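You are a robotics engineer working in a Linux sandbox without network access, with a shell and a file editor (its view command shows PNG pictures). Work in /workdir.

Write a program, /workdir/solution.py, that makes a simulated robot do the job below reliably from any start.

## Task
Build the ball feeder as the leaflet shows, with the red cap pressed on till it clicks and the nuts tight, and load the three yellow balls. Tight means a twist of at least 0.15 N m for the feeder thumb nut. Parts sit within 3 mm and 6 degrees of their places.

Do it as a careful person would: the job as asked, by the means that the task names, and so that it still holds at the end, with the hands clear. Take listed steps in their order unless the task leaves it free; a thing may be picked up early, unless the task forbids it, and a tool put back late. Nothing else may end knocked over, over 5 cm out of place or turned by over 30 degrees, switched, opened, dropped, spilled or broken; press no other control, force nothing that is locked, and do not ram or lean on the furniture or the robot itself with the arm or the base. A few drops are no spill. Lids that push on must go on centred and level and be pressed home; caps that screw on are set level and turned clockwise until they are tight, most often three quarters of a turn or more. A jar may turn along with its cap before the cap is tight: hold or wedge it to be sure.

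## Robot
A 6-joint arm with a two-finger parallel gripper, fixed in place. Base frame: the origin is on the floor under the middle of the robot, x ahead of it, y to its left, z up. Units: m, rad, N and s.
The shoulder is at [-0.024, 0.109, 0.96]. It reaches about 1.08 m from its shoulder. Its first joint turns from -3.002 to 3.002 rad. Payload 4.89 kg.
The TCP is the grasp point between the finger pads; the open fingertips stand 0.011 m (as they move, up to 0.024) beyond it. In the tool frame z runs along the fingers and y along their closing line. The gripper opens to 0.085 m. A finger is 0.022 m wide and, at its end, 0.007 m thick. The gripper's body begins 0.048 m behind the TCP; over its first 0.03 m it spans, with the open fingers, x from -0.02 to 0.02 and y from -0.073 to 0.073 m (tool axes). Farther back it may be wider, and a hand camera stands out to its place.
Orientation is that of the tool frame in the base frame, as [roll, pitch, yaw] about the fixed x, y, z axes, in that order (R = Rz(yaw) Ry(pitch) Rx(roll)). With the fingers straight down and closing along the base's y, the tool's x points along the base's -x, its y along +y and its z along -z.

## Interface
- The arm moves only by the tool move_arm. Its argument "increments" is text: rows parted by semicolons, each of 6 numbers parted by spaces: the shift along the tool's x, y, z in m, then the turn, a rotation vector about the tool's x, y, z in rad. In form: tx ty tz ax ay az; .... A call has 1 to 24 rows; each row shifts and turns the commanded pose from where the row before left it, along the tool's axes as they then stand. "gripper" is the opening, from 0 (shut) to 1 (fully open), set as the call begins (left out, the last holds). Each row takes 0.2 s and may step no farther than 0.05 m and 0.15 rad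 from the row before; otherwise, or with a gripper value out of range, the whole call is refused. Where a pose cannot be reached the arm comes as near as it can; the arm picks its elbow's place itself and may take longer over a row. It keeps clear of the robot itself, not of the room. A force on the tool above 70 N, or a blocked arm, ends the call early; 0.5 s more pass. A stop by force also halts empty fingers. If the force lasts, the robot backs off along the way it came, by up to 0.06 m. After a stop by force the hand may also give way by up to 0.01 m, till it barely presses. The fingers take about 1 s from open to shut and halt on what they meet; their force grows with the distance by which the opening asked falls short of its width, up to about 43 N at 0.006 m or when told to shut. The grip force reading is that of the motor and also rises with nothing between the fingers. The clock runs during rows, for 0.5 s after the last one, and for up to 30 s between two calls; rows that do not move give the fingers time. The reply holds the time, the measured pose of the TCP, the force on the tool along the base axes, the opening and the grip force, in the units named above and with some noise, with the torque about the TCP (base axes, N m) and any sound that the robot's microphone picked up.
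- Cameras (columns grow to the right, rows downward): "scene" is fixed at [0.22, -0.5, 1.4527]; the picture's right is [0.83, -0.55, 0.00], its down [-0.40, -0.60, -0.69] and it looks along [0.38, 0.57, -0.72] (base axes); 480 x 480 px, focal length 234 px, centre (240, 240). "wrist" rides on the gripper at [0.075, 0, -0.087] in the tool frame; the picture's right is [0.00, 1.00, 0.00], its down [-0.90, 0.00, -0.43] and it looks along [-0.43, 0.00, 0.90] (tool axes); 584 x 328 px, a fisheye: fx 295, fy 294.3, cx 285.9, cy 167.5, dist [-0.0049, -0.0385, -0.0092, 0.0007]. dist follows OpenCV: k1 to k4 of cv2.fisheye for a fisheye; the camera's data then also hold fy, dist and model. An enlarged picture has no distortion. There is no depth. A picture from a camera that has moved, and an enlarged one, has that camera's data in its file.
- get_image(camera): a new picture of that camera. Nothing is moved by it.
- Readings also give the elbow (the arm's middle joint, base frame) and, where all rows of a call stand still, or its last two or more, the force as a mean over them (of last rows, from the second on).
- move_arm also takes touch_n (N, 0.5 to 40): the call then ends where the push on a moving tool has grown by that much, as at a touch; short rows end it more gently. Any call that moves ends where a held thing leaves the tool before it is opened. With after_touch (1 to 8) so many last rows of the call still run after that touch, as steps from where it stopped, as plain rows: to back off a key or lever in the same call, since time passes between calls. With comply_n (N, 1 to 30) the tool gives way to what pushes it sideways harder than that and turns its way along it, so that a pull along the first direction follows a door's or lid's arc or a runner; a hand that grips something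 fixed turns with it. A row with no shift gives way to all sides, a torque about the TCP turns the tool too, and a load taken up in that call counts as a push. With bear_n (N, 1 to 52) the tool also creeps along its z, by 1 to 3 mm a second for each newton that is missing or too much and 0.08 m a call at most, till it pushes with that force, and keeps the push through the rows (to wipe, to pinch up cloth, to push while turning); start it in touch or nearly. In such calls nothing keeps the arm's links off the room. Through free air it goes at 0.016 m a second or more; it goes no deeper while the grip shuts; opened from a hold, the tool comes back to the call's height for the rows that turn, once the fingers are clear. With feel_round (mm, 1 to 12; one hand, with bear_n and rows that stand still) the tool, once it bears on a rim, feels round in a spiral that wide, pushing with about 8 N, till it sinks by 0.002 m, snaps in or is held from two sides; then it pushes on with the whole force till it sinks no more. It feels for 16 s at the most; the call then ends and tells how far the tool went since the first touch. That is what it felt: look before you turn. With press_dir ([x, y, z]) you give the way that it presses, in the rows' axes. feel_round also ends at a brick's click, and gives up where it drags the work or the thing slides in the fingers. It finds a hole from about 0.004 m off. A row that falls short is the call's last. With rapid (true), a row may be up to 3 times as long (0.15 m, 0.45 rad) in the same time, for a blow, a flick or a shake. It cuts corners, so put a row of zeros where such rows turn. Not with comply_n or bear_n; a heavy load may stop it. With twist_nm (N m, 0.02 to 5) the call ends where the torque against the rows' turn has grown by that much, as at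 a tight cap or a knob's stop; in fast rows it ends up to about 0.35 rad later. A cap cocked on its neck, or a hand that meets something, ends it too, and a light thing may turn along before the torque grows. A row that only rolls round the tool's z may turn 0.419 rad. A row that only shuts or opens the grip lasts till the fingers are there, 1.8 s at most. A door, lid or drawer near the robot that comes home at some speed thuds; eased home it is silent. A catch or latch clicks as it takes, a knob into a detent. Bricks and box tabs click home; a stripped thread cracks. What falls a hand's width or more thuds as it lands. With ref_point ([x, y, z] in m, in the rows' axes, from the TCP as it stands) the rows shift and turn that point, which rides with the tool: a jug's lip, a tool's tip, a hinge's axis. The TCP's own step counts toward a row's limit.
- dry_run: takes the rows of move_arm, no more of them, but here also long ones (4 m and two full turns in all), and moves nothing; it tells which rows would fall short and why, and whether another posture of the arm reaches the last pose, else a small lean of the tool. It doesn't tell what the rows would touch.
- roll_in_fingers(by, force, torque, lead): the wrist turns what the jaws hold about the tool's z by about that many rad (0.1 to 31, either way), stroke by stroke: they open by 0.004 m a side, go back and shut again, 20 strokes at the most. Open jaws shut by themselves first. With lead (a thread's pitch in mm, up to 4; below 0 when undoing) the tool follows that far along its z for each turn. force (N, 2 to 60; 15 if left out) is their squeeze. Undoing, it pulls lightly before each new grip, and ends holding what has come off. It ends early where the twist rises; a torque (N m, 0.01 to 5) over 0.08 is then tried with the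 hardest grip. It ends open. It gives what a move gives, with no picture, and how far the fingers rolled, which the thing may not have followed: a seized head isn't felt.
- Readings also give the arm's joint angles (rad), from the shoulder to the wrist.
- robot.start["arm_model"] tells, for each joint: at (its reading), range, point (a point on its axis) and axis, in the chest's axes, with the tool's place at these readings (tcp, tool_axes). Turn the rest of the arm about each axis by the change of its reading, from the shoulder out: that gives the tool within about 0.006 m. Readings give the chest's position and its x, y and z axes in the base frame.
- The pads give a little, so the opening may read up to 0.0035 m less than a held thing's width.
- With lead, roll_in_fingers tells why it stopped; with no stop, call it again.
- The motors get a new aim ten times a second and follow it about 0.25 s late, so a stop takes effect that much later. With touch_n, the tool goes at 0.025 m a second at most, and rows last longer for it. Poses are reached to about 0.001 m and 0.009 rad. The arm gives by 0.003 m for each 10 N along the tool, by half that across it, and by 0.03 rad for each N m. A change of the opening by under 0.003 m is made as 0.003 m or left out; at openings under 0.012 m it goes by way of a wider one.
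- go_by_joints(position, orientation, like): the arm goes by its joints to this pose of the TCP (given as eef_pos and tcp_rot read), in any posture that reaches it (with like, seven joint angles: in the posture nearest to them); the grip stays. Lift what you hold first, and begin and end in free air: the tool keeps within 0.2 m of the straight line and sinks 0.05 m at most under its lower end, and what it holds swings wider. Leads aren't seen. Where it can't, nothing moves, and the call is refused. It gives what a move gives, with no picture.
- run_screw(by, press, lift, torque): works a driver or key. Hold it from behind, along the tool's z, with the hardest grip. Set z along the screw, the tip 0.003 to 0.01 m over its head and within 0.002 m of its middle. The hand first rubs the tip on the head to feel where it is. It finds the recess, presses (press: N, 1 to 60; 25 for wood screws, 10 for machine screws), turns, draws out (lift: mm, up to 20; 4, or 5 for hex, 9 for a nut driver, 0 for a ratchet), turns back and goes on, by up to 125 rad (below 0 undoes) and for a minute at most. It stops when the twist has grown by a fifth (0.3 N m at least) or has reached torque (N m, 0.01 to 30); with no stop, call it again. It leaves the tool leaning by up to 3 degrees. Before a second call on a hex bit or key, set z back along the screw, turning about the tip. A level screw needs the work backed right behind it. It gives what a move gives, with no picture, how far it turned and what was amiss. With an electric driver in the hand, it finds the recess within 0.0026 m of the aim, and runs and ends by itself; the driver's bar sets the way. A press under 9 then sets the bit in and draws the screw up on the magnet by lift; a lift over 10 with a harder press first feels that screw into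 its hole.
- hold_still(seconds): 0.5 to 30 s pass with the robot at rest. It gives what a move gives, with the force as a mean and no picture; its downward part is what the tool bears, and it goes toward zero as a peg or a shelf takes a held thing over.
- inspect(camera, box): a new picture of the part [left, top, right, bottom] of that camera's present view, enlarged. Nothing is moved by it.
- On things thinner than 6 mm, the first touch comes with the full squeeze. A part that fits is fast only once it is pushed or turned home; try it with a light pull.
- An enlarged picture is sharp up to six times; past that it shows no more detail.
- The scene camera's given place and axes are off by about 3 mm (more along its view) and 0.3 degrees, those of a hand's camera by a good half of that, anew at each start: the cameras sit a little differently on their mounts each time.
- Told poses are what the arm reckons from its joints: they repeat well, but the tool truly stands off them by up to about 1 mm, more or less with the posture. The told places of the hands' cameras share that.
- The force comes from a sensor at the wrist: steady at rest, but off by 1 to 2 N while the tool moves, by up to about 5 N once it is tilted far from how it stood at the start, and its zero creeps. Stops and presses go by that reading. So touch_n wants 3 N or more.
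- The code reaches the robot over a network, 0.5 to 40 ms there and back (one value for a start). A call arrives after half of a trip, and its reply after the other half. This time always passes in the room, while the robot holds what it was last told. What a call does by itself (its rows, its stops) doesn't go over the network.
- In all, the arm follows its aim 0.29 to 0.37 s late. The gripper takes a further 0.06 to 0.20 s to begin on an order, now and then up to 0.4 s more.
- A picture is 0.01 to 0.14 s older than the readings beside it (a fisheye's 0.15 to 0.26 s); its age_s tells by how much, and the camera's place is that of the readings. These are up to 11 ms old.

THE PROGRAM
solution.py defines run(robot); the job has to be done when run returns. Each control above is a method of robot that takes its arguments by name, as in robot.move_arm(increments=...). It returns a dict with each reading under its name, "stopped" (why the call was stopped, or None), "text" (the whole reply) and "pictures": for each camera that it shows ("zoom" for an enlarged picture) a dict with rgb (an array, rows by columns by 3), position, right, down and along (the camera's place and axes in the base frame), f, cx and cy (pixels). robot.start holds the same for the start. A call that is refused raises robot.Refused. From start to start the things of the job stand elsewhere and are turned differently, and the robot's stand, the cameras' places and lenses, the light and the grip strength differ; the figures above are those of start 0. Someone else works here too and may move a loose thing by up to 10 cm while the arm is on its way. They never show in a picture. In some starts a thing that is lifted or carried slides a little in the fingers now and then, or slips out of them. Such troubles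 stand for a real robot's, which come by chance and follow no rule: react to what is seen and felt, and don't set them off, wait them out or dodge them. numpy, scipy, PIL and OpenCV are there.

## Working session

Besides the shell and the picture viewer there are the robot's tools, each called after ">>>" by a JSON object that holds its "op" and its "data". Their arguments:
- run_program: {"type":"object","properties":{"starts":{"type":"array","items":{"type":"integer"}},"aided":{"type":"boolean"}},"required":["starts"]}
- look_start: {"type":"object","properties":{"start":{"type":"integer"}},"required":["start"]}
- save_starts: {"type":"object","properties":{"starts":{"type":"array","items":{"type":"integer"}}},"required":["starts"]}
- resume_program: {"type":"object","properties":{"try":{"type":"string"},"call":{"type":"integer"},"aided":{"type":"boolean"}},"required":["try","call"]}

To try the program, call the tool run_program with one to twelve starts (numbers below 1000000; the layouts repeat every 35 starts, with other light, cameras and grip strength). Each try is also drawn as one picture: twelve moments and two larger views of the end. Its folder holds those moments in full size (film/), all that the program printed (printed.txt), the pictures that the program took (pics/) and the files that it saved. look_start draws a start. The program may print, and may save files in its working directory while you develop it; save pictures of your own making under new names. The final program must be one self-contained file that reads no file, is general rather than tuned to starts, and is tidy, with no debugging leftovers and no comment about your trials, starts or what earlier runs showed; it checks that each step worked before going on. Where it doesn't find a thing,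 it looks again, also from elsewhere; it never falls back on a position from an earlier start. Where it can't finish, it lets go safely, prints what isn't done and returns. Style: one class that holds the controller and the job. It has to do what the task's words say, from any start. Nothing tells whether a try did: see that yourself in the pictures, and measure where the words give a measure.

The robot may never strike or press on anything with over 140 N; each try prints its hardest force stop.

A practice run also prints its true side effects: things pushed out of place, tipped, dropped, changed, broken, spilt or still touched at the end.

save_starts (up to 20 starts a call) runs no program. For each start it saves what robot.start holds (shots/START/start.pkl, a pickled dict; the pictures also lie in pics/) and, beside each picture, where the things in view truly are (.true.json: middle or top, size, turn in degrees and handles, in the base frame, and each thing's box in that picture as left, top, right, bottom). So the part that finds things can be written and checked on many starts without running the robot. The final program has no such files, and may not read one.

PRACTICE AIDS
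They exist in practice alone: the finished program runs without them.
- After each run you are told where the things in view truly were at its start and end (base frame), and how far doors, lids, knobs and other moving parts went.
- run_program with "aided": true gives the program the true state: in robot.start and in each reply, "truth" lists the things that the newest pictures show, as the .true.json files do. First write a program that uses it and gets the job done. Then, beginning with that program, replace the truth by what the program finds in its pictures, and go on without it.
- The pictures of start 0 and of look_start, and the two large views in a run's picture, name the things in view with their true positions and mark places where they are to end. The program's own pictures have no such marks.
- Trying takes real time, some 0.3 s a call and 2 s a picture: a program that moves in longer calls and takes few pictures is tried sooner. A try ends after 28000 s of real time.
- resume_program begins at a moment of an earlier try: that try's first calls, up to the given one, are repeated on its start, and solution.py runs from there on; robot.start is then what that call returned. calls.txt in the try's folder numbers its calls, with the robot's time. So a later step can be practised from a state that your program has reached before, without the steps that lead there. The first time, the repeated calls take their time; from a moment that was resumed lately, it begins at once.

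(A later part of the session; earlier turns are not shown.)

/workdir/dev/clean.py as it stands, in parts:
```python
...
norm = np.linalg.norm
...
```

>>> {"op": "run_program", "data": {"starts": [57,59,64,33,34,39,40,43]}}

```text
start 57: the program ran to its end; ended at 1905 s after 786 calls; force stops 0; side effects: none; picture: runs/028_start57/film.png
truly, at the start (base frame, m): feeder base middle [0.798, 0.254, 0.809], turned -89.0 degrees; gear motor middle [0.838, 0.635, 0.801], turned -78.0 degrees; ball chute middle [0.643, -0.011, 0.764], turned -142.0 degrees; lower deck middle [0.668, 0.46, 0.757], turned -90.0 degrees; pocket disc middle [0.703, 0.645, 0.757], turned -157.0 degrees; top deck middle [0.848, 0.46, 0.756], turned -90.0 degrees; short spacer middle [0.809, 0.145, 0.754], turned 9.0 degrees; feeder ball middle [0.66, -0.14, 0.768], turned -90.0 degrees; short spacer middle [0.858, -0.081, 0.769], turned -59.0 degrees; feeder ball middle [0.734, -0.14, 0.768], turned -90.0 degrees; long spacer middle [0.836, 0.0, 0.779], turned -90.0 degrees; short spacer middle [0.695, 0.068, 0.769], turned 166.0 degrees; feeder ball middle [0.731, 0.017, 0.768], turned -77.0 degrees; feeder tube middle [0.894, 0.098, 0.784], turned 76.0 degrees; loading collar middle [0.793, -0.062, 0.761], turned 24.0 degrees; feeder thumb nut middle [0.607, 0.11, 0.752], turned -91.0 degrees
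truly, at the end (base frame, m): feeder base middle [0.798, 0.254, 0.809], turned -89.0 degrees; ball chute middle [0.745, 0.253, 0.768], turned -89.0 degrees; lower deck middle [0.798, 0.262, 0.823], turned -89.0 degrees; pocket disc middle [0.798, 0.254, 0.842], turned -180.0 degrees; top deck middle [0.797, 0.262, 0.869], turned -89.0 degrees; feeder ball middle [0.797, 0.214, 0.919], turned -94.0 degrees; feeder ball middle [0.8, 0.214, 0.879], turned 10.0 degrees; feeder tube middle [0.799, 0.214, 0.906], turned 108.0 degrees; loading collar middle [0.798, 0.214, 0.949], turned 46.0 degrees; feeder thumb nut middle [0.734, 0.216, 0.874], turned -134.0 degrees; feeder thumb nut middle [0.796, 0.328, 0.874], turned -56.0 degrees; feeder thumb nut middle [0.862, 0.218, 0.874], turned 81.0 degrees; shaft cap middle [0.798, 0.254, 0.858], turned -107.0 degrees; ball feeder leaflet middle [1.084, 0.265, 0.873], turned -92.0 degrees; feeder plate board middle [0.758, 0.54, 0.744], turned -90.0 degrees
Trying again: the short spacer slipped out of the fingers.
The feeder is built and loaded.

start 59: the program ran to its end; ended at 1726 s after 685 calls; force stops 0; side effects: none; picture: runs/028_start59/film.png
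truly, at the start (base frame, m): feeder base middle [0.867, 0.106, 0.809], turned -90.0 degrees; gear motor middle [0.865, 0.456, 0.801], turned -74.0 degrees; ball chute middle [0.687, -0.146, 0.764], turned -21.0 degrees; lower deck middle [0.718, 0.31, 0.757], turned -90.0 degrees; pocket disc middle [0.724, 0.498, 0.757], turned -89.0 degrees; top deck middle [0.898, 0.31, 0.756], turned -90.0 degrees; long spacer middle [0.886, -0.05, 0.779], turned -90.0 degrees; feeder ball middle [0.675, -0.248, 0.768], turned -16.0 degrees; long spacer middle [0.886, -0.1, 0.779], turned -90.0 degrees; short spacer middle [0.847, -0.111, 0.769], turned 20.0 degrees; feeder ball middle [0.784, -0.29, 0.768], turned -90.0 degrees; long spacer middle [0.886, -0.15, 0.779], turned -90.0 degrees; short spacer middle [0.674, -0.039, 0.769], turned 123.0 degrees; feeder ball middle [0.901, -0.255, 0.768], turned -32.0 degrees; feeder tube middle [0.986, -0.07, 0.78], turned 60.0 degrees; loading collar middle [0.793, -0.222, 0.761], turned -90.0 degrees
truly, at the end (base frame, m): feeder base middle [0.867, 0.106, 0.809], turned -90.0 degrees; ball chute middle [0.813, 0.107, 0.768], turned -90.0 degrees; lower deck middle [0.867, 0.115, 0.823], turned -90.0 degrees; pocket disc middle [0.867, 0.106, 0.842], turned -91.0 degrees; top deck middle [0.867, 0.114, 0.869], turned -90.0 degrees; feeder ball middle [0.866, 0.066, 0.918], turned -130.0 degrees; feeder ball middle [0.869, 0.066, 0.879], turned -36.0 degrees; feeder tube middle [0.867, 0.066, 0.906], turned 69.0 degrees; loading collar middle [0.867, 0.066, 0.949], turned -32.0 degrees; feeder thumb nut middle [0.931, 0.069, 0.874], turned -30.0 degrees; feeder thumb nut middle [0.802, 0.07, 0.874], turned -31.0 degrees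; feeder thumb nut middle [0.867, 0.18, 0.874], turned -11.0 degrees; shaft cap middle [0.866, 0.107, 0.859], turned -114.0 degrees; feeder parts board middle [0.798, -0.17, 0.75], turned -90.0 degrees; ball feeder leaflet middle [1.124, 0.2, 0.873], turned -83.0 degrees
The feeder is built and loaded.

start 64: the program ran to its end; ended at 1598 s after 646 calls; force stops 0; side effects: none; picture: runs/028_start64/film.png
truly, at the start (base frame, m): feeder base middle [0.866, 0.236, 0.809], turned -3.0 degrees; gear motor middle [0.894, 0.625, 0.801], turned -19.0 degrees; ball chute middle [0.713, 0.001, 0.764], turned -92.0 degrees; lower deck middle [0.718, 0.467, 0.757], turned -86.0 degrees; pocket disc middle [0.669, 0.651, 0.757], turned 138.0 degrees; top deck middle [0.898, 0.479, 0.756], turned -86.0 degrees; feeder ball middle [0.674, -0.115, 0.768], turned -119.0 degrees; short spacer middle [0.74, -0.104, 0.769], turned -179.0 degrees; feeder ball middle [0.78, -0.144, 0.768], turned -92.0 degrees; long spacer middle [0.888, -0.008, 0.779], turned -92.0 degrees; short spacer middle [0.785, 0.031, 0.769], turned 172.0 degrees; feeder ball middle [0.854, -0.147, 0.768], turned -92.0 degrees; feeder tube middle [0.988, -0.075, 0.763], turned -97.0 degrees; loading collar middle [0.792, -0.076, 0.761], turned -92.0 degrees; feeder thumb nut middle [0.732, -0.067, 0.756], turned 75.0 degrees
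truly, at the end (base frame, m): feeder base middle [0.865, 0.238, 0.809], turned -2.0 degrees; ball chute middle [0.863, 0.185, 0.768], turned -2.0 degrees; lower deck middle [0.857, 0.238, 0.823], turned -2.0 degrees; pocket disc middle [0.864, 0.239, 0.842], turned 88.0 degrees; top deck middle [0.856, 0.238, 0.869], turned -2.0 degrees; feeder ball middle [0.903, 0.235, 0.919], turned -83.0 degrees; feeder tube middle [0.904, 0.236, 0.906], turned 132.0 degrees; loading collar middle [0.905, 0.236, 0.949], turned -16.0 degrees; feeder thumb nut middle [0.899, 0.173, 0.874], turned 98.0 degrees; feeder thumb nut middle [0.791, 0.241, 0.874], turned 43.0 degrees; feeder thumb nut middle [0.904, 0.301, 0.874], turned -9.0 degrees; shaft cap middle [0.864, 0.238, 0.858], turned 25.0 degrees; ball feeder leaflet middle [1.13, 0.299, 0.873], turned -100.0 degrees; feeder plate board middle [0.803, 0.553, 0.744], turned -86.0 degrees
The feeder is built and loaded.

start 33: the program ran to its end; ended at 1430 s after 572 calls; force stops 0; side effects: none; picture: runs/028_start33/film.png
truly, at the start (base frame, m): feeder base middle [0.628, 0.21, 0.809], turned -92.0 degrees; gear motor middle [0.688, 0.585, 0.801], turned -78.0 degrees; ball chute middle [0.505, -0.058, 0.764], turned -90.0 degrees; lower deck middle [0.484, 0.407, 0.757], turned 9.0 degrees; pocket disc middle [0.52, 0.586, 0.757], turned -70.0 degrees; top deck middle [0.698, 0.41, 0.756], turned -90.0 degrees; long spacer middle [0.681, 0.038, 0.779], turned -90.0 degrees; short spacer middle [0.625, 0.039, 0.769], turned -90.0 degrees; feeder ball middle [0.47, -0.187, 0.768], turned -128.0 degrees; long spacer middle [0.681, -0.012, 0.779], turned -90.0 degrees; short spacer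 middle [0.629, 0.083, 0.761], turned 107.0 degrees; feeder ball middle [0.577, -0.201, 0.768], turned -90.0 degrees; long spacer middle [0.68, -0.062, 0.779], turned -90.0 degrees; short spacer middle [0.476, 0.053, 0.769], turned -32.0 degrees; feeder ball middle [0.686, -0.198, 0.768], turned -170.0 degrees; feeder tube middle [0.702, -0.113, 0.788], turned -88.0 degrees
truly, at the end (base frame, m): feeder base middle [0.627, 0.21, 0.809], turned -92.0 degrees; gear motor middle [0.627, 0.21, 0.805], turned -92.0 degrees; ball chute middle [0.574, 0.212, 0.768], turned -92.0 degrees; lower deck middle [0.627, 0.218, 0.823], turned -92.0 degrees; pocket disc middle [0.627, 0.21, 0.842], turned -92.0 degrees; top deck middle [0.627, 0.218, 0.869], turned -92.0 degrees; long spacer middle [0.562, 0.176, 0.783], turned -82.0 degrees; feeder ball middle [0.627, 0.171, 0.839], turned -177.0 degrees; short spacer middle [0.562, 0.175, 0.84], turned 51.0 degrees; feeder ball middle [0.626, 0.17, 0.918], turned -119.0 degrees; long spacer middle [0.69, 0.171, 0.783], turned -45.0 degrees; feeder ball middle [0.623, 0.17, 0.879], turned 112.0 degrees; feeder tube middle [0.625, 0.17, 0.906], turned -84.0 degrees; loading collar middle [0.624, 0.17, 0.949], turned -18.0 degrees; feeder thumb nut middle [0.629, 0.284, 0.874], turned -110.0 degrees; feeder thumb nut middle [0.69, 0.171, 0.874], turned -83.0 degrees
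The feeder is built and loaded.

start 34: the program ran to its end; ended at 1736 s after 691 calls; force stops 0; side effects: none; picture: runs/028_start34/film.png
truly, at the start (base frame, m): feeder base middle [0.681, 0.143, 0.809], turned -90.0 degrees; gear motor middle [0.749, 0.504, 0.801], turned 172.0 degrees; ball chute middle [0.596, -0.14, 0.764], turned 67.0 degrees; lower deck middle [0.586, 0.354, 0.757], turned 176.0 degrees; pocket disc middle [0.62, 0.544, 0.757], turned -70.0 degrees; top deck middle [0.799, 0.369, 0.756], turned -90.0 degrees; long spacer middle [0.786, 0.0, 0.779], turned -90.0 degrees; short spacer middle [0.615, -0.052, 0.769], turned -106.0 degrees; feeder ball middle [0.577, -0.225, 0.768], turned 163.0 degrees; long spacer middle [0.786, -0.05, 0.779], turned -90.0 degrees; short spacer middle [0.741, -0.012, 0.769], turned 68.0 degrees; feeder ball middle [0.684, -0.24, 0.768], turned -90.0 degrees; long spacer middle [0.786, -0.1, 0.779], turned -90.0 degrees; short spacer middle [0.819, 0.033, 0.761], turned 83.0 degrees; feeder ball middle [0.784, -0.253, 0.768], turned -148.0 degrees; feeder tube middle [0.788, -0.149, 0.788], turned 13.0 degrees
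truly, at the end (base frame, m): feeder base middle [0.681, 0.143, 0.809], turned -90.0 degrees; ball chute middle [0.627, 0.142, 0.768], turned -90.0 degrees; lower deck middle [0.681, 0.151, 0.823], turned -90.0 degrees; pocket disc middle [0.681, 0.143, 0.842], turned -90.0 degrees; top deck middle [0.681, 0.151, 0.869], turned -90.0 degrees; feeder ball middle [0.68, 0.104, 0.879], turned -136.0 degrees; long spacer middle [0.617, 0.105, 0.783], turned -19.0 degrees; feeder ball middle [0.683, 0.102, 0.919], turned 167.0 degrees; feeder tube middle [0.681, 0.103, 0.906], turned 14.0 degrees; loading collar middle [0.682, 0.103, 0.949], turned -146.0 degrees; feeder thumb nut middle [0.745, 0.106, 0.874], turned -28.0 degrees; feeder thumb nut middle [0.68, 0.217, 0.874], turned -22.0 degrees; feeder thumb nut middle [0.617, 0.105, 0.874], turned 5.0 degrees; shaft cap middle [0.681, 0.143, 0.858], turned 171.0 degrees; ball feeder leaflet middle [0.986, 0.025, 0.873], turned -93.0 degrees; feeder parts board middle [0.698, -0.12, 0.75], turned -90.0 degrees
Trying again: the nut does not show where it was.
Trying again: the collar slipped out of the fingers.
The feeder is built and loaded.

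start 39: the program ran to its end; ended at 1551 s after 610 calls; force stops 0; side effects: none; picture: runs/028_start39/film.png
truly, at the start (base frame, m): feeder base middle [0.584, 0.203, 0.809], turned -90.0 degrees; gear motor middle [0.646, 0.546, 0.801], turned 141.0 degrees; ball chute middle [0.511, -0.048, 0.764], turned -90.0 degrees; lower deck middle [0.506, 0.414, 0.757], turned -89.0 degrees; pocket disc middle [0.503, 0.59, 0.757], turned -69.0 degrees; top deck middle [0.686, 0.419, 0.756], turned -89.0 degrees; long spacer middle [0.686, 0.05, 0.779], turned -90.0 degrees; short spacer middle [0.653, 0.052, 0.769], turned 32.0 degrees; feeder ball middle [0.51, -0.19, 0.768], turned -90.0 degrees; long spacer middle [0.686, 0.0, 0.779], turned -90.0 degrees; short spacer middle [0.703, -0.166, 0.769], turned -53.0 degrees; feeder ball middle [0.584, -0.19, 0.768], turned -90.0 degrees; long spacer middle [0.686, -0.05, 0.779], turned -90.0 degrees; short spacer middle [0.64, -0.037, 0.769], turned -156.0 degrees; feeder ball middle [0.658, -0.19, 0.768], turned -90.0 degrees; feeder tube middle [0.683, -0.118, 0.788], turned -90.0 degrees
truly, at the end (base frame, m): feeder base middle [0.582, 0.203, 0.809], turned -91.0 degrees; gear motor middle [0.582, 0.203, 0.805], turned 89.0 degrees; ball chute middle [0.529, 0.203, 0.768], turned -91.0 degrees; lower deck middle [0.582, 0.211, 0.823], turned -91.0 degrees; pocket disc middle [0.583, 0.203, 0.842], turned -91.0 degrees; top deck middle [0.582, 0.211, 0.869], turned -90.0 degrees; feeder ball middle [0.582, 0.164, 0.919], turned 170.0 degrees; long spacer middle [0.518, 0.167, 0.783], turned -21.0 degrees; feeder ball middle [0.583, 0.162, 0.879], turned -132.0 degrees;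 feeder tube middle [0.582, 0.163, 0.906], turned -72.0 degrees; loading collar middle [0.582, 0.164, 0.949], turned -26.0 degrees; feeder thumb nut middle [0.583, 0.277, 0.874], turned -163.0 degrees; feeder thumb nut middle [0.646, 0.165, 0.874], turned 74.0 degrees; feeder thumb nut middle [0.518, 0.167, 0.874], turned -169.0 degrees; shaft cap middle [0.583, 0.203, 0.859], turned -57.0 degrees; feeder parts board middle [0.598, -0.07, 0.75], turned -90.0 degrees
The feeder is built and loaded.

start 40: the program ran to its end; ended at 1467 s after 567 calls; force stops 0; side effects: none; picture: runs/028_start40/film.png
truly, at the start (base frame, m): feeder base middle [0.636, 0.255, 0.809], turned -87.0 degrees; gear motor middle [0.694, 0.627, 0.801], turned 17.0 degrees; ball chute middle [0.497, -0.064, 0.764], turned -23.0 degrees; lower deck middle [0.505, 0.462, 0.757], turned -92.0 degrees; pocket disc middle [0.538, 0.65, 0.757], turned -4.0 degrees; top deck middle [0.685, 0.457, 0.756], turned -92.0 degrees; long spacer middle [0.686, 0.1, 0.779], turned -90.0 degrees; short spacer middle [0.642, 0.084, 0.769], turned 148.0 degrees; feeder ball middle [0.51, -0.14, 0.768], turned -90.0 degrees; long spacer middle [0.686, 0.05, 0.779], turned -90.0 degrees; short spacer middle [0.528, 0.134, 0.761], turned -23.0 degrees; feeder ball middle [0.584, -0.14, 0.768], turned -90.0 degrees; long spacer middle [0.686, 0.0, 0.779], turned -90.0 degrees; short spacer middle [0.61, -0.001, 0.769], turned -9.0 degrees; feeder ball middle [0.687, -0.15, 0.768], turned -141.0 degrees; feeder tube middle [0.683, -0.068, 0.788], turned -90.0 degrees
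truly, at the end (base frame, m): feeder base middle [0.636, 0.256, 0.809], turned -87.0 degrees; ball chute middle [0.583, 0.253, 0.768], turned -87.0 degrees; lower deck middle [0.636, 0.263, 0.823], turned -87.0 degrees; pocket disc middle [0.636, 0.255, 0.842], turned 3.0 degrees; top deck middle [0.636, 0.263, 0.869], turned -87.0 degrees; long spacer middle [0.575, 0.215, 0.783], turned -90.0 degrees; feeder ball middle [0.638, 0.214, 0.879], turned -130.0 degrees; feeder ball middle [0.639, 0.217, 0.919], turned 165.0 degrees; feeder tube middle [0.638, 0.215, 0.906], turned -90.0 degrees; loading collar middle [0.639, 0.215, 0.949], turned -15.0 degrees; feeder thumb nut middle [0.574, 0.215, 0.874], turned 104.0 degrees; feeder thumb nut middle [0.702, 0.222, 0.874], turned 31.0 degrees; feeder thumb nut middle [0.633, 0.329, 0.874], turned 25.0 degrees; shaft cap middle [0.636, 0.255, 0.858], turned -16.0 degrees; ball feeder leaflet middle [0.925, 0.222, 0.873], turned -81.0 degrees; feeder parts board middle [0.598, -0.02, 0.75], turned -90.0 degrees
The feeder is built and loaded.

start 43: the program ran to its end; ended at 1480 s after 601 calls; force stops 0; side effects: none; picture: runs/028_start43/film.png
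truly, at the start (base frame, m): feeder base middle [0.757, 0.199, 0.809], turned -11.0 degrees; gear motor middle [0.758, 0.59, 0.801], turned 34.0 degrees; ball chute middle [0.621, -0.058, 0.764], turned -87.0 degrees; lower deck middle [0.611, 0.399, 0.757], turned 180.0 degrees; pocket disc middle [0.607, 0.59, 0.757], turned 51.0 degrees; top deck middle [0.806, 0.41, 0.756], turned -89.0 degrees; long spacer middle [0.791, 0.049, 0.779], turned -87.0 degrees; short spacer middle [0.745, -0.012, 0.769], turned -20.0 degrees; feeder ball middle [0.641, -0.168, 0.768], turned 162.0 degrees; long spacer middle [0.794, -0.001, 0.779], turned -87.0 degrees; short spacer middle [0.68, 0.039, 0.769], turned 80.0 degrees; feeder ball middle [0.702, -0.196, 0.768], turned -87.0 degrees; long spacer middle [0.796, -0.051, 0.779], turned -87.0 degrees; short spacer middle [0.731, -0.068, 0.769], turned -56.0 degrees; feeder ball middle [0.775, -0.192, 0.768], turned -87.0 degrees; feeder tube middle [0.797, -0.119, 0.788], turned -87.0 degrees
truly, at the end (base frame, m): feeder base middle [0.757, 0.2, 0.809], turned -11.0 degrees; ball chute middle [0.746, 0.148, 0.768], turned -11.0 degrees; lower deck middle [0.749, 0.201, 0.823], turned -11.0 degrees; pocket disc middle [0.757, 0.2, 0.842], turned -11.0 degrees; top deck middle [0.749, 0.201, 0.869], turned -11.0 degrees; long spacer middle [0.684, 0.214, 0.783], turned -13.0 degrees; feeder ball middle [0.796, 0.194, 0.919], turned -82.0 degrees; feeder ball middle [0.796, 0.191, 0.879], turned -58.0 degrees; feeder tube middle [0.796, 0.192, 0.906], turned -72.0 degrees; loading collar middle [0.796, 0.192, 0.949], turned -128.0 degrees; feeder thumb nut middle [0.805, 0.255, 0.874], turned 34.0 degrees; feeder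 thumb nut middle [0.684, 0.214, 0.874], turned 168.0 degrees; feeder thumb nut middle [0.781, 0.13, 0.874], turned 72.0 degrees; shaft cap middle [0.757, 0.2, 0.859], turned 95.0 degrees; ball feeder leaflet middle [1.034, 0.168, 0.873], turned -97.0 degrees; feeder plate board middle [0.715, 0.489, 0.744], turned -89.0 degrees
Trying again: the long spacer slipped out of the fingers.
The feeder is built and loaded.
```

```bash
cd /workdir; cat > dev/audit.py <<'E'
import sys,glob,re,numpy as np
for f in sorted(glob.glob('/workdir/runs/%s*/log.txt'%sys.argv[1])):
    s=open(f).read()
    F=[np.linalg.norm([float(x) for x in m.split(',')]) for m in re.findall(r' F=\[([^\]]*)\]',s)]
    print(f.split('/')[-2],'snap',s.count("'snap")+s.count(", snap"),'tight',s.count('torque asked'),'maxF %.0f'%max(F),'heard',re.findall(r"'heard': '([^']*)'",s),'moves',s.count('  spot'),'feel',s.count('feel_round'),re.findall(r'END.*',s),re.findall(r'MISHAP.*',s))
E
python3 dev/audit.py 028; grep -h " roll " runs/028_start64/log.txt | sed -E 's/ M=\[[^]]*\]//' | cut -c1-330
```

```text
028_start33 snap 1 tight 3 maxF 16 heard ['snap', 'thud', 'thud'] moves 0 feel 2 ['END calls 572 wall 2560'] []
028_start34 snap 1 tight 3 maxF 18 heard ['snap', 'thud', 'thud', 'thud'] moves 2 feel 6 ['END calls 691 wall 2987'] ['MISHAP the nut does not show where it was', 'MISHAP the collar slipped out of the fingers']
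028_start39 snap 1 tight 3 maxF 23 heard ['snap', 'thud'] moves 0 feel 7 ['END calls 610 wall 2898'] []
028_start40 snap 1 tight 3 maxF 17 heard ['snap', 'thud', 'thud'] moves 0 feel 2 ['END calls 567 wall 2675'] []
028_start43 snap 1 tight 3 maxF 19 heard ['snap', 'thud', 'thud'] moves 0 feel 4 ['END calls 601 wall 2762'] ['MISHAP the long spacer slipped out of the fingers']
028_start57 snap 1 tight 3 maxF 15 heard ['snap', 'thud', 'thud', 'thud'] moves 5 feel 6 ['END calls 786 wall 3232'] ['MISHAP the short spacer slipped out of the fingers']
028_start59 snap 1 tight 3 maxF 15 heard ['snap', 'thud'] moves 3 feel 4 ['END calls 685 wall 3034'] []
028_start64 snap 1 tight 3 maxF 13 heard ['snap', 'thud', 'thud'] moves 1 feel 6 ['END calls 646 wall 2897'] []
   #435 t849 roll {'by': 31.0, 'lead': 1.0, 'torque': 0.25, 'force': 15} n=1 p=[904.8 299.2 898.7] F=[0.0, -0.8, 0.2] w=35.3 g=0  {'fingers rolled': 18.326, 'strokes': 7}
   #436 t909 roll {'by': 31.0, 'lead': 1.0, 'torque': 0.25, 'force': 15} n=1 p=[903.7 301.3 896.9] F=[0.0, -1.0, 0.5] w=35.3 g=0  {'fingers rolled': 15.708, 'strokes': 6}
   #437 t943 roll {'by': np.float64(20.98), 'lead': 1.0, 'torque': 0.25, 'force': 15} n=1 p=[904.3 301.  896.9] F=[-0.2, -0.8, 0.0] w=35.5 g=0 the twist at the wrist rose to the torque asked for {'fingers rolled': 4.014, 'strokes': 4}
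   #470 t1054 roll {'by': 31.0, 'lead': 1.0, 'torque': 0.25, 'force': 15} n=1 p=[790.9 241.2 897.8] F=[-0.2, -1.1, 0.5] w=35.3 g=0  {'fingers rolled': 18.151, 'strokes': 7}
   #471 t1114 roll {'by': np.float64(25.97), 'lead': 1.0, 'torque': 0.25, 'force': 15} n=1 p=[790. 241. 895.] F=[-0.1, -1.0, -0.3] w=35.3 g=0  {'fingers rolled': 15.708, 'strokes': 6}
   #472 t1148 roll {'by': np.float64(8.38), 'lead': 1.0, 'torque': 0.25, 'force': 15} n=1 p=[790.4 241.2 894.7] F=[-0.8, -1.2, -0.4] w=35.5 g=0 the twist at the wrist rose to the torque asked for {'fingers rolled': 4.014, 'strokes': 4}
   #503 t1262 roll {'by': 31.0, 'lead': 1.0, 'torque': 0.25, 'force': 15} n=1 p=[899.6 173.7 897.7] F=[-0.6, -1.1, 0.0] w=36.5 g=0  {'fingers rolled': 18.5, 'strokes': 7}
   #504 t1323 roll {'by': np.float64(29.89), 'lead': 1.0, 'torque': 0.25, 'force': 15} n=1 p=[900.1 172.8 896.5] F=[-0.4, -0.7, -0.3] w=35.5 g=0  {'fingers rolled': 15.708, 'strokes': 6}
   #505 t1356 roll {'by': np.float64(22.35), 'lead': 1.0, 'torque': 0.25, 'force': 15} n=1 p=[900.8 172.9 895.8] F=[-0.9, -1.0, -0.1] w=35.5 g=0 the twist at the wrist rose to the torque asked for {'fingers rolled': 3.56, 'strokes': 4}
```

View /workdir/runs/028_start64/film.png

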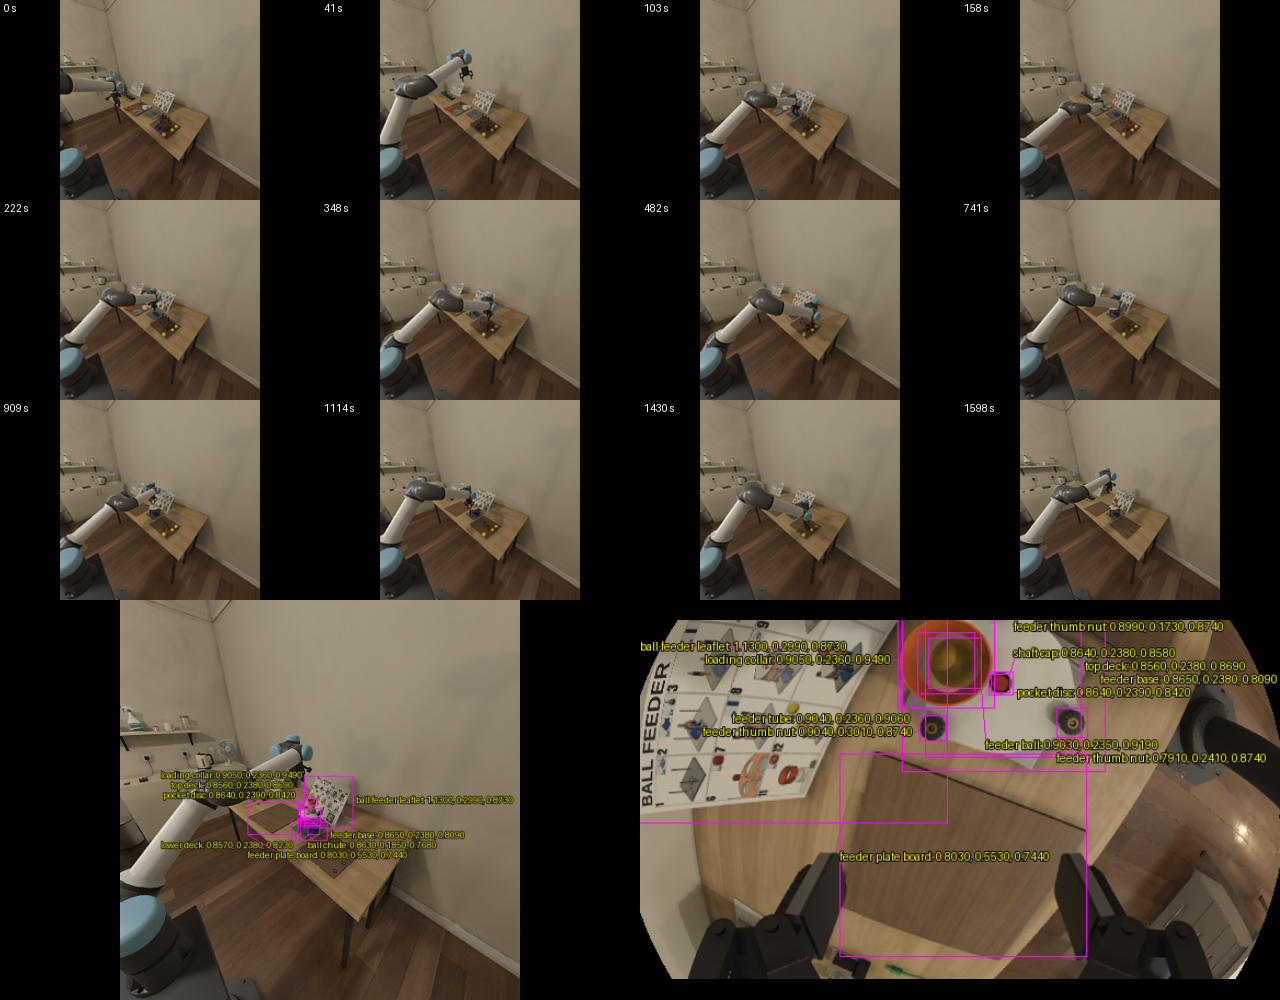

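```bash
cd /workdir && cp -r src src_028 && sed -n 1,395p src/c_vision.py
```

```text
    # ------------------------------------------------------------------ models of the parts

    @staticmethod
    def model(name, colour, folds, reversible, pieces):
        """Works out a part's voxels, surface points, edges and rounded sides."""
        angles = np.arange(128) * math.tau / 128
        normals = np.c_[np.cos(angles), np.sin(angles)]
        edges, sides, corners = [], [], []

        def line(path, spacing):
            steps = np.diff(path, axis=0)
            lengths = np.r_[0, np.cumsum(norm(steps, axis=1))]
            count = int(np.clip(lengths[-1] / spacing, 3, 90))
            at = (np.arange(count) + 0.5) / count * lengths[-1]
            points = np.stack([np.interp(at, lengths, column) for column in path.T], 1)
            return np.c_[points, unit(steps[np.searchsorted(lengths, at) - 1])]

        for piece in pieces:
            reach = normals @ piece.outline[:, :2].T + piece.outline[:, 2]
            piece.reach = reach.max(1)
            outer = piece.outline[reach.argmax(1)]
            piece.rims = [np.c_[outer[:, :2] + normals * (outer[:, 2:] + by), np.full(128, z)][:, piece.axes]
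                          for z, by in piece.levels]
            corners += piece.rims
        corners = np.vstack(corners)
        low, high = corners.min(0), corners.max(0)
        size = (high - low).max()
        spacing = math.sqrt(size / 0.03) * 1.5 * MM
        for piece in pieces if name != 'ball' else []:
            edges += [line(np.vstack([rim, rim[:1]]), spacing) for rim in piece.rims]
            for first, second in zip(piece.rims, piece.rims[1:]):
                if len(piece.outline) > 1 and not piece.outline[:, 2].any():
                    hull = (normals @ piece.outline[:, :2].T).argmax(0)
                    edges += [line(np.array([first[k], second[k]]), spacing) for k in hull
                              if norm(first[k] - second[k]) > 6 * MM]
                elif piece.role == 'solid' and norm(first[0] - second[0]) > 3 * MM:
                    sides.append((first, second, np.cross(np.roll(first, 1, 0) - np.roll(first, -1, 0), second - first)))

        pitch = max(0.5 * MM, size / 160)
        origin = low - 2.5 * pitch
        ticks = [origin[k] + pitch * np.arange(int((high[k] - low[k]) / pitch) + 7) for k in range(3)]
        voxels = np.zeros([len(t) for t in ticks], bool)
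        for piece in sorted(pieces, key=lambda piece: piece.role == 'hole'):
            if piece.role in ('solid', 'hole'):
                order = np.argsort(piece.axes)
                u, v, w = (ticks[k] for k in order)
                outside = (u[:, None, None] * normals[:, 0] + v[:, None] * normals[:, 1] - piece.reach).max(2)
                inside = outside[..., None] < np.interp(w, *piece.levels.T, left=-1, right=-1)
                voxels.transpose(order)[inside] = piece.role == 'solid'
        core = ndimage.binary_erosion(voxels)
        skin = origin + pitch * np.argwhere(voxels & ~core)

        def thinned(cell):
            return skin[np.unique((skin // cell).astype(int) @ [1, 1000, 1000000], return_index=True)[1]]

        return Record(name=name, colour=colour, folds=folds, reversible=reversible, height=high[2],
                      centre=np.array([0, 0, min(high[2], 0.08) / 2 if name != 'base' else 0.012]),
                      radius=norm(corners[:, :2], axis=1).max(), size=size, spacing=spacing,
                      proof=1.45 if colour == 'clear' else 1.65,
                      edges=np.vstack(edges) if edges else np.zeros((0, 6)), sides=sides,
                      inlays=[piece.rims[0] for piece in pieces if piece.role == 'inlay'],
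                      core=core, origin=origin, pitch=pitch, skin=thinned(2 * MM), cloud=thinned(5 * MM))

    @staticmethod
    def contours(part, eye):
        """Points and directions of a part's edges and of its outline as seen from the eye, in its own frame."""
        found = [part.edges]
        if part.name == 'ball':
            sight = eye - part.centre
            shrink = (part.radius / norm(sight)) ** 2
            across = unit(np.cross(sight, [1.0, 0.3, 0.0]))
            angles = np.arange(64)[:, None] * math.tau / 64
            spokes = np.cos(angles) * across + np.sin(angles) * np.cross(unit(sight), across)
            found.append(np.c_[part.centre + shrink * sight + part.radius * math.sqrt(1 - shrink) * spokes,
                               np.cross(unit(sight), spokes)])
        for first, second, normals in part.sides:
            facing = ((eye - first) * normals).sum(1) > 0
            for k in np.flatnonzero(facing != np.roll(facing, 1)):
                span = second[k] - first[k]
                count = max(2, int(norm(span) / part.spacing))
                points = first[k] + (np.arange(count)[:, None] + 0.5) / count * span
                found.append(np.c_[points, np.tile(unit(span), (count, 1))])
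        return np.vstack(found)

    @staticmethod
    def hides(part, pose, points, eye):
        """Which of the points the part at this pose hides from the eye."""
        back = inverse(pose)
        points = apply(back, points)
        rays = unit(apply(back, eye) - points)
        ends = (part.origin + np.array([[0], [1]]) * part.pitch * (np.array(part.core.shape) - 1))[:, None]
        crossings = (ends - points) / np.where(abs(rays) < 1e-9, 1e-9, rays)
        enter = np.maximum(crossings.min(0).max(1), 1.5 * part.pitch)
        leave = crossings.max(0).min(1)
        hit = np.flatnonzero(leave > enter)
        steps = enter[hit, None] + (leave - enter)[hit, None] * np.linspace(0, 1, 70)[:-1] ** 1.5
        cells = np.rint((points[hit, None] + steps[..., None] * rays[hit, None] - part.origin) / part.pitch).astype(int)
        hidden = np.zeros(len(points), bool)
        hidden[hit] = part.core[cells[..., 0], cells[..., 1], cells[..., 2]].any(1)
        return hidden

    # ------------------------------------------------------------------ pictures

    @staticmethod
    def camera_pose(picture):
        left, _, right = np.linalg.svd(np.stack([picture['right'], picture['down'], picture['along']], 1))
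        pose = shift(*picture['position'])
        pose[:3, :3] = left @ right
        return pose

    def view_of(self, picture, shrink=1.0):
        """A pinhole picture with its camera, the hand's state and how well each pixel fits each colour."""
        rgb = cv2.resize(picture['rgb'].astype(np.float32), None, fx=shrink, fy=shrink, interpolation=cv2.INTER_AREA)
        logs = np.log(cv2.GaussianBlur(rgb, (0, 0), 1.3) + 6)
        tones = np.dstack([logs[..., 0] - logs[..., 1], logs[..., 1] - logs[..., 2], logs.mean(2)])
        if self.wood is None:
            self.wood = self.wood_tone(tones[::4, ::4].reshape(-1, 3))
        red, yellow, light = np.moveaxis(tones - self.wood, 2, 0).astype(np.float32)
        blue = ramp(yellow, -0.38, -0.55)
        neutral = ramp(red + yellow, -0.12, -0.26) * (1 - blue)
        dark = ramp(light, -0.55, -0.8)
        dull = ramp(red + yellow, -0.06, -0.18) * (1 - blue)
        warm = ramp(red, 0.15, 0.28)
        around = cv2.resize(ndimage.median_filter((red + yellow)[6::12, 6::12], 17), red.shape[::-1])
        pale = ramp(np.clip(around, -0.02, 0.08) - red - yellow, 0.04, 0.1) * (1 - blue)
        colours = {'blue': blue, 'neutral': neutral, 'grey': neutral * (1 - dark), 'black': dull * dark,
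                   'clear': pale * ramp(light, -1.1, -0.8), 'paper': neutral * ramp(light, -0.25, -0.05),
                   'yellow': ramp(yellow, 0.25, 0.45) * (1 - warm), 'orange': warm * ramp(yellow, 0.0, 0.12),
                   'red': ramp(red, 0.3, 0.5) * ramp(yellow, 0.12, 0.0)}
        brass = ramp(yellow, 0.1, 0.25) * (1 - warm) * ramp(cv2.blur(colours['black'], (25, 25)), 0.2, 0.3)
        colours['black and brass'] = cv2.morphologyEx(np.maximum(colours['black'], brass), cv2.MORPH_CLOSE, np.ones((5, 5)))
        image = cv2.GaussianBlur(16 * np.sqrt(rgb + 4), (0, 0), 0.8)
        slope = np.sqrt(sum((cv2.Sobel(image, -1, k, 1 - k) ** 2).sum(2) for k in (0, 1))) / 8
        return Record(told=self.camera_pose(picture), f=picture['f'] * shrink,
                      middle=np.array([picture['cx'], picture['cy']]) * shrink - 0.5,
                      image=image, busy=ramp(slope, 2.5, 10), colours=colours, light=light,
                      foreign=ramp(np.hypot(red, yellow), 0.14, 0.22),
                      tool=self.tool.copy(), opening=self.opening, held=self.held_thing())

    @staticmethod
    def wood_tone(tones):
        """The tone of the bench: the commonest warm hue, as it looks where it is well lit."""
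        warm = tones[tones[:, :2].sum(1) >= np.percentile(tones[:, :2].sum(1), 50)]
        hue = np.median(warm[:, :2], 0)
        for _ in range(4):
            wood = tones[norm(tones[:, :2] - hue, axis=1) < 0.1]
            hue = np.median(wood[:, :2], 0)
        return np.r_[hue, np.percentile(wood[:, 2], 85)]

    def camera(self, view):
        return view.told @ self.mount

    def project(self, view, points):
        local = apply(inverse(self.camera(view)), points)
        return local[..., :2] / np.maximum(local[..., 2:], 1e-3) * view.f + view.middle

    def on_plane(self, view, pixels, height):
        camera = self.camera(view)
        pixels = (np.asarray(pixels, float) - view.middle) / view.f
        rays = np.concatenate([pixels, np.ones_like(pixels[..., :1])], -1) @ camera[:3, :3].T
        return camera[:3, 3] + rays * (height - camera[2, 3]) / np.minimum(rays[..., 2:], -0.1)

    def in_frame(self, view, points, margin=3):
        pixels = self.project(view, points)
        return ((pixels > margin) & (pixels < np.array(view.light.shape[::-1]) - margin)).all(-1)

    def visible(self, view, points, things):
        """Which points show in the picture and aren't behind these things, the held part or the fingers."""
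        eye = self.camera(view)[:3, 3]
        seen = self.in_frame(view, points)
        for thing in things + [view.held] * (view.held is not None):
            if thing.part.colour != 'clear' or len(things) == 1 and thing is things[0]:
                seen[seen] = ~self.hides(thing.part, thing.pose, points[seen], eye)
        local, eye = (apply(inverse(view.tool), p) for p in (points, eye))
        for x in (-0.012, 0.0, 0.012):
            share = (x - local[:, :1]) / (eye[0] - local[:, :1])
            _, y, z = (local + share * (eye - local)).T
            seen &= ~((share[:, 0] > 0) & (abs(y) > view.opening / 2 - MM) & (abs(y) < view.opening / 2 + 0.03)
                      & (z < self.fingertip(view.opening) + MM))
        return seen

    @staticmethod
    def sample(image, pixels):
        pixels = pixels.astype(np.float32)
        return cv2.remap(image, pixels[..., 0], pixels[..., 1], cv2.INTER_LINEAR, borderMode=cv2.BORDER_REPLICATE)

    # ------------------------------------------------------------------ fitting edges

    def match_edges(self, view, things, reach, behind=()):
        """The things' visible edge points, each with the picture's nearest strong edge across it."""
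        eye = self.camera(view)[:3, 3]
        points, tangents = [], []
        for thing in things:
            contour = self.contours(thing.part, apply(inverse(thing.pose), eye))
            points.append(apply(thing.pose, contour[:, :3]))
            tangents.append(contour[:, 3:] @ thing.pose[:3, :3].T)
        points, tangents = np.vstack(points), np.vstack(tangents)
        seen = self.visible(view, points, list(things) + list(behind))
        if seen.sum() < 8:
            return None
        points, tangents = points[seen], tangents[seen]
        pixels = self.project(view, points)
        along = unit(self.project(view, points + 1e-4 * tangents) - pixels)
        across = along[:, ::-1] * [-1, 1]
        offsets = np.arange(-reach - 1.5, reach + 1.6, 0.5)
        probes = pixels[:, None] + offsets[:, None] * across[:, None]
        profile = sum(self.sample(view.image, probes + k * along[:, None]) for k in (-2, 0, 2)) / 3
        slope = norm(profile[:, 2:] - profile[:, :-2], axis=2)
        backing = np.ones_like(slope)
        if len(things) == 1 and things[0].part.colour in VIVID:
            paint = view.colours[things[0].part.colour]
            backing = np.maximum(*(self.sample(paint, probes[:, 1:-1] + k * across[:, None]) for k in (-3, 3)))
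            backing = 0.15 + 0.85 * ramp(backing, 0.0, 0.5)
        backing = backing[:, 1:-1]
        before, here, after = slope[:, :-2], slope[:, 1:-1], slope[:, 2:]
        offsets = offsets[2:-2]
        merit = backing * np.sqrt(here) * (here >= before) * (here >= after) * np.exp(-0.5 * (offsets / reach) ** 2)
        best = np.arange(len(points)), merit.argmax(1)
        bend = np.minimum(before[best] - 2 * here[best] + after[best], -1e-6)
        offset = offsets[best[1]] + 0.25 * np.clip((before[best] - after[best]) / bend, -2, 2)
        weight = backing[best] * ramp(here[best], 1.0, 4.0) * (merit[best] > 0)
        return Record(view=view, points=points, across=across, offset=offset, weight=weight,
                      found=pixels + offset[:, None] * across)

    def fit(self, things, views, slack, reaches=(12, 7, 4, 2.5, 2), axes=None, calibrate=False, behind=()):
        """Moves the things, as one body, onto their edges in the views; tells what share of the edges fit.

        The slack is how far they may be off, along and about the given axes. With calibrate, the camera's
        place on its mount is fitted as well.
        """
        anchor = placed(np.eye(4) if axes is None else axes, apply(things[0].pose, things[0].part.centre))
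        stiffness = np.r_[slack, [0.004] * 3, [0.005] * 3] ** -2.0
        total = np.zeros(12)
        free = slice(0, 12 if calibrate else 6)
        for reach in reaches:
            matches = [m for m in (self.match_edges(view, things, reach, behind) for view in views) if m]
            if not matches:
                return 0.0
            weights = np.concatenate([m.weight for m in matches])
            for _ in range(3):
                rows, errors = [], []
                for m in matches:
                    camera = self.camera(m.view)
                    local = apply(inverse(camera), m.points)
                    errors.append(((m.found - self.project(m.view, m.points)) * m.across).sum(1))
                    pull = np.c_[m.across, -(m.across * local[:, :2]).sum(1) / local[:, 2]] * m.view.f / local[:, 2:]
                    push = pull @ camera[:3, :3].T @ anchor[:3, :3]
                    rows.append(np.c_[push, np.cross(apply(inverse(anchor), m.points), push),
                                      -pull, -np.cross(local, pull)])
                rows, errors = np.vstack(rows)[:, free], np.concatenate(errors)
                trust = weights / (1 + (errors / (reach / 3)) ** 2) / max(1.5, reach / 2) ** 2
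                step = np.zeros(12)
                step[free] = np.linalg.solve(rows.T @ (rows * trust[:, None]) + np.diag(stiffness[free]),
                                             rows.T @ (trust * errors) - (stiffness * total)[free])
                total += step
                motion = anchor @ shift(*step[:3]) @ turn(*step[3:6]) @ inverse(anchor)
                anchor = placed(anchor, apply(motion, anchor[:3, 3]))
                self.mount = self.mount @ shift(*step[6:9]) @ turn(*step[9:])
                for thing in things:
                    thing.pose = motion @ thing.pose
                for m in matches:
                    m.points = apply(motion, m.points)
        return float(np.mean(weights * (abs(errors) < 1.3)))

    def likeness(self, view, thing, behind=()):
        """How well the view bears out the thing at its pose, from 0 to 3.

        It sums the share of the model's edges that the picture shows, the share of the picture's edges
        within the outline that the model accounts for, and the share of the thing that has its colour.
        """
        match = self.match_edges(view, [thing], 2, behind)
        if not match:
            return 0.0
        inside, drawn = np.zeros((2, *view.busy.shape), np.uint8)
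        cv2.fillConvexPoly(inside, cv2.convexHull(np.rint(match.found).astype(np.int32)), 1)
        half = 0.6 * thing.part.spacing * view.f / norm(self.middle(thing) - view.told[:3, 3])
        along = half * match.across[:, ::-1] * [-1, 1]
        cv2.polylines(drawn, np.rint(np.stack([match.found - along, match.found + along], 1)).astype(np.int32), False, 1, 4)
        return float(np.mean(match.weight * (abs(match.offset) < 1.3)) + self.painted(view, thing, behind)
                     + (view.busy * inside * drawn).sum() / ((view.busy * inside).sum() + 1))

    def painted(self, view, thing, behind=()):
        """How much of what shows of the thing has its colour, from 0 to 1."""
        body = apply(thing.pose, thing.part.cloud)
        body = body[self.visible(view, body, list(behind))]
        share = self.sample(view.colours[thing.part.colour], self.project(view, body)[None]).mean() if len(body) else 0
        return min(1.0, share / 0.85)

    # ------------------------------------------------------------------ spotting parts

    def stances(self, part):
        """The ways in which a part may rest, as orientations with the height of its centre."""
        step = 0.35 if part.size < 0.11 else 0.14
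        headings = np.arange(0, math.tau / part.folds - 0.01, step) if part.folds else [0.0]
        found = [(turn(z=a), part.centre[2]) for a in headings]
        if 'ball' not in part.name and part.size < 0.11:
            span = math.pi if part.reversible else math.tau
            found += [(turn(z=a) @ turn(y=math.pi / 2), part.radius) for a in np.arange(0, span - 0.01, math.pi / 12)]
        if not part.reversible and part.name not in ('base', 'motor'):
            found += [(turn(z=a) @ turn(y=math.pi), part.height - part.centre[2]) for a in headings]
        return found

    def silhouette(self, view, thing, scale):
        """The thing's shape in the picture at this scale, as a patch and the pixel of its corner."""
        pixels = np.rint((self.project(view, apply(thing.pose, thing.part.skin)) + 0.5) * scale - 0.5).astype(int)
        pixels = np.clip(pixels, -400, 900)
        corner = pixels.min(0) - 4
        patch = np.zeros(pixels.max(0)[::-1] - corner[::-1] + 5, np.uint8)
        patch[pixels[:, 1] - corner[1], pixels[:, 0] - corner[0]] = 1
        return cv2.morphologyEx(patch, cv2.MORPH_CLOSE, np.ones((3, 3), np.uint8)), corner

    def stencil(self, view, thing, scale, inlays=()):
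        """A kernel that rewards colour in the thing's silhouette and none round it or on these inlays, and its corner."""
        patch, corner = self.silhouette(view, thing, scale)
        eye = apply(inverse(thing.pose), self.camera(view)[:3, 3])
        for rim in inlays:
            if (eye[2] - rim[0, 2]) * (rim[0, 2] - thing.part.centre[2]) > 0:
                pixels = (self.project(view, apply(thing.pose, rim[::8])) + 0.5) * scale - 0.5 - corner
                cv2.fillConvexPoly(patch, np.int32(16 * pixels), 0, shift=4)
        fringe = cv2.dilate(patch, np.ones((7, 7), np.uint8)) - cv2.dilate(patch, np.ones((3, 3), np.uint8))
        return (patch / patch.sum() - 0.8 * fringe / fringe.sum()).astype(np.float32), corner

    @staticmethod
    def coarse(layer, scale):
        return cv2.resize(layer, None, fx=scale, fy=scale, interpolation=cv2.INTER_AREA)

    def coarse_scale(self, view):
        """The scale at which a pixel of this view covers about 1.5 mm of the bench."""
        return min(1.0, (self.camera(view)[2, 3] - self.bench) / view.f / (1.5 * MM))

    def cover(self, view, things, scale, shape):
        """The mask of all that these things cover in the picture."""
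        mask = np.zeros(shape, np.uint8)
        for thing in things:
            if self.in_frame(view, apply(thing.pose, thing.part.cloud)).any():
                patch, corner = self.silhouette(view, thing, scale)
                mask |= cv2.warpAffine(patch, np.float32([[1, 0, corner[0]], [0, 1, corner[1]]]), shape[::-1])
        return mask

    @staticmethod
    def around(mask):
        return cv2.dilate(mask, np.ones((15, 15))) > cv2.dilate(mask, np.ones((5, 5)))

    def blends_in(self, view, thing):
        """How much of the thing's surroundings, the feeder apart, has the thing's own colour."""
        scale = self.coarse_scale(view)
        paint = self.coarse(view.colours[thing.part.colour], scale)
        mask, feeder = (self.cover(view, things, scale, paint.shape) for things in ([thing], self.built))
        return (paint * (feeder == 0))[self.around(mask)].mean() if mask.any() else 1.0

    def level(self, view, pixel):
        """The height of what a part that shows at this pixel would rest on: a floor of the feeder, or a board."""
        for thing in self.built[::-1]:
            top = thing.pose[2, 3] + 0.006
            if thing.part.size > 0.11 and norm((self.on_plane(view, pixel, top) - thing.pose[:3, 3])[:2]) < 0.075:
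                return top
        return self.bench + BOARD

    def guesses(self, view, part, paint, scale):
        """Poses at which the part's silhouette matches a patch of its colour."""
        _, _, blobs, middles = cv2.connectedComponentsWithStats(
            cv2.morphologyEx((paint > 0.5).astype(np.uint8), cv2.MORPH_CLOSE, np.ones((3, 3), np.uint8)))
        pad = int(part.size / (1.5 * MM))
        padded = cv2.copyMakeBorder(paint, pad, pad, pad, pad, cv2.BORDER_CONSTANT, value=0.3)
        found = []
        for (left, top, width, depth, area), middle in zip(blobs[1:], middles[1:]):
            if area < 0.5 * (part.radius / (1.5 * MM)) ** 2:
                continue
            height = self.bench if part.name == 'base' else self.level(view, middle / scale)
            window = padded[top:top + depth + 2 * pad, left:left + width + 2 * pad]
            for attitude, lift in self.stances(part):
                spot = self.on_plane(view, middle / scale, height + lift)
                thing = Record(part=part, pose=placed(attitude, spot) @ shift(*-part.centre))
                kernel, corner = self.stencil(view, thing, scale)
                if kernel.shape[0] >= window.shape[0] or kernel.shape[1] >= window.shape[1]:
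                    continue
                merit = cv2.matchTemplate(window, kernel, cv2.TM_CCORR)
                peaks = (merit > 0.35) & (merit == cv2.dilate(merit, np.ones((9, 9), np.uint8)))
                for row, column in np.argwhere(peaks):
                    moved = np.array([column + left, row + top]) - pad - corner
                    point = self.on_plane(view, (middle + moved) / scale, height + lift)
                    found.append(Record(part=part, pose=placed(attitude, point) @ shift(*-part.centre),
                                        merit=merit[row, column]))
        chosen = []
        for thing in sorted(found, key=lambda thing: -thing.merit):
            near = [other for other in chosen if norm(self.middle(other) - self.middle(thing)) < 0.3 * part.size]
            alike = [other for other in near if abs(tilt_of(other.pose) - tilt_of(thing.pose)) < 0.1]
            if len(alike) < 1 + (not part.reversible) + 2 * (part.folds == 1) and all(other.merit < thing.merit + 0.2 for other in near):
                chosen.append(thing)
        return chosen

    @staticmethod
    def middle(thing):
        return apply(thing.pose, thing.part.centre)
```

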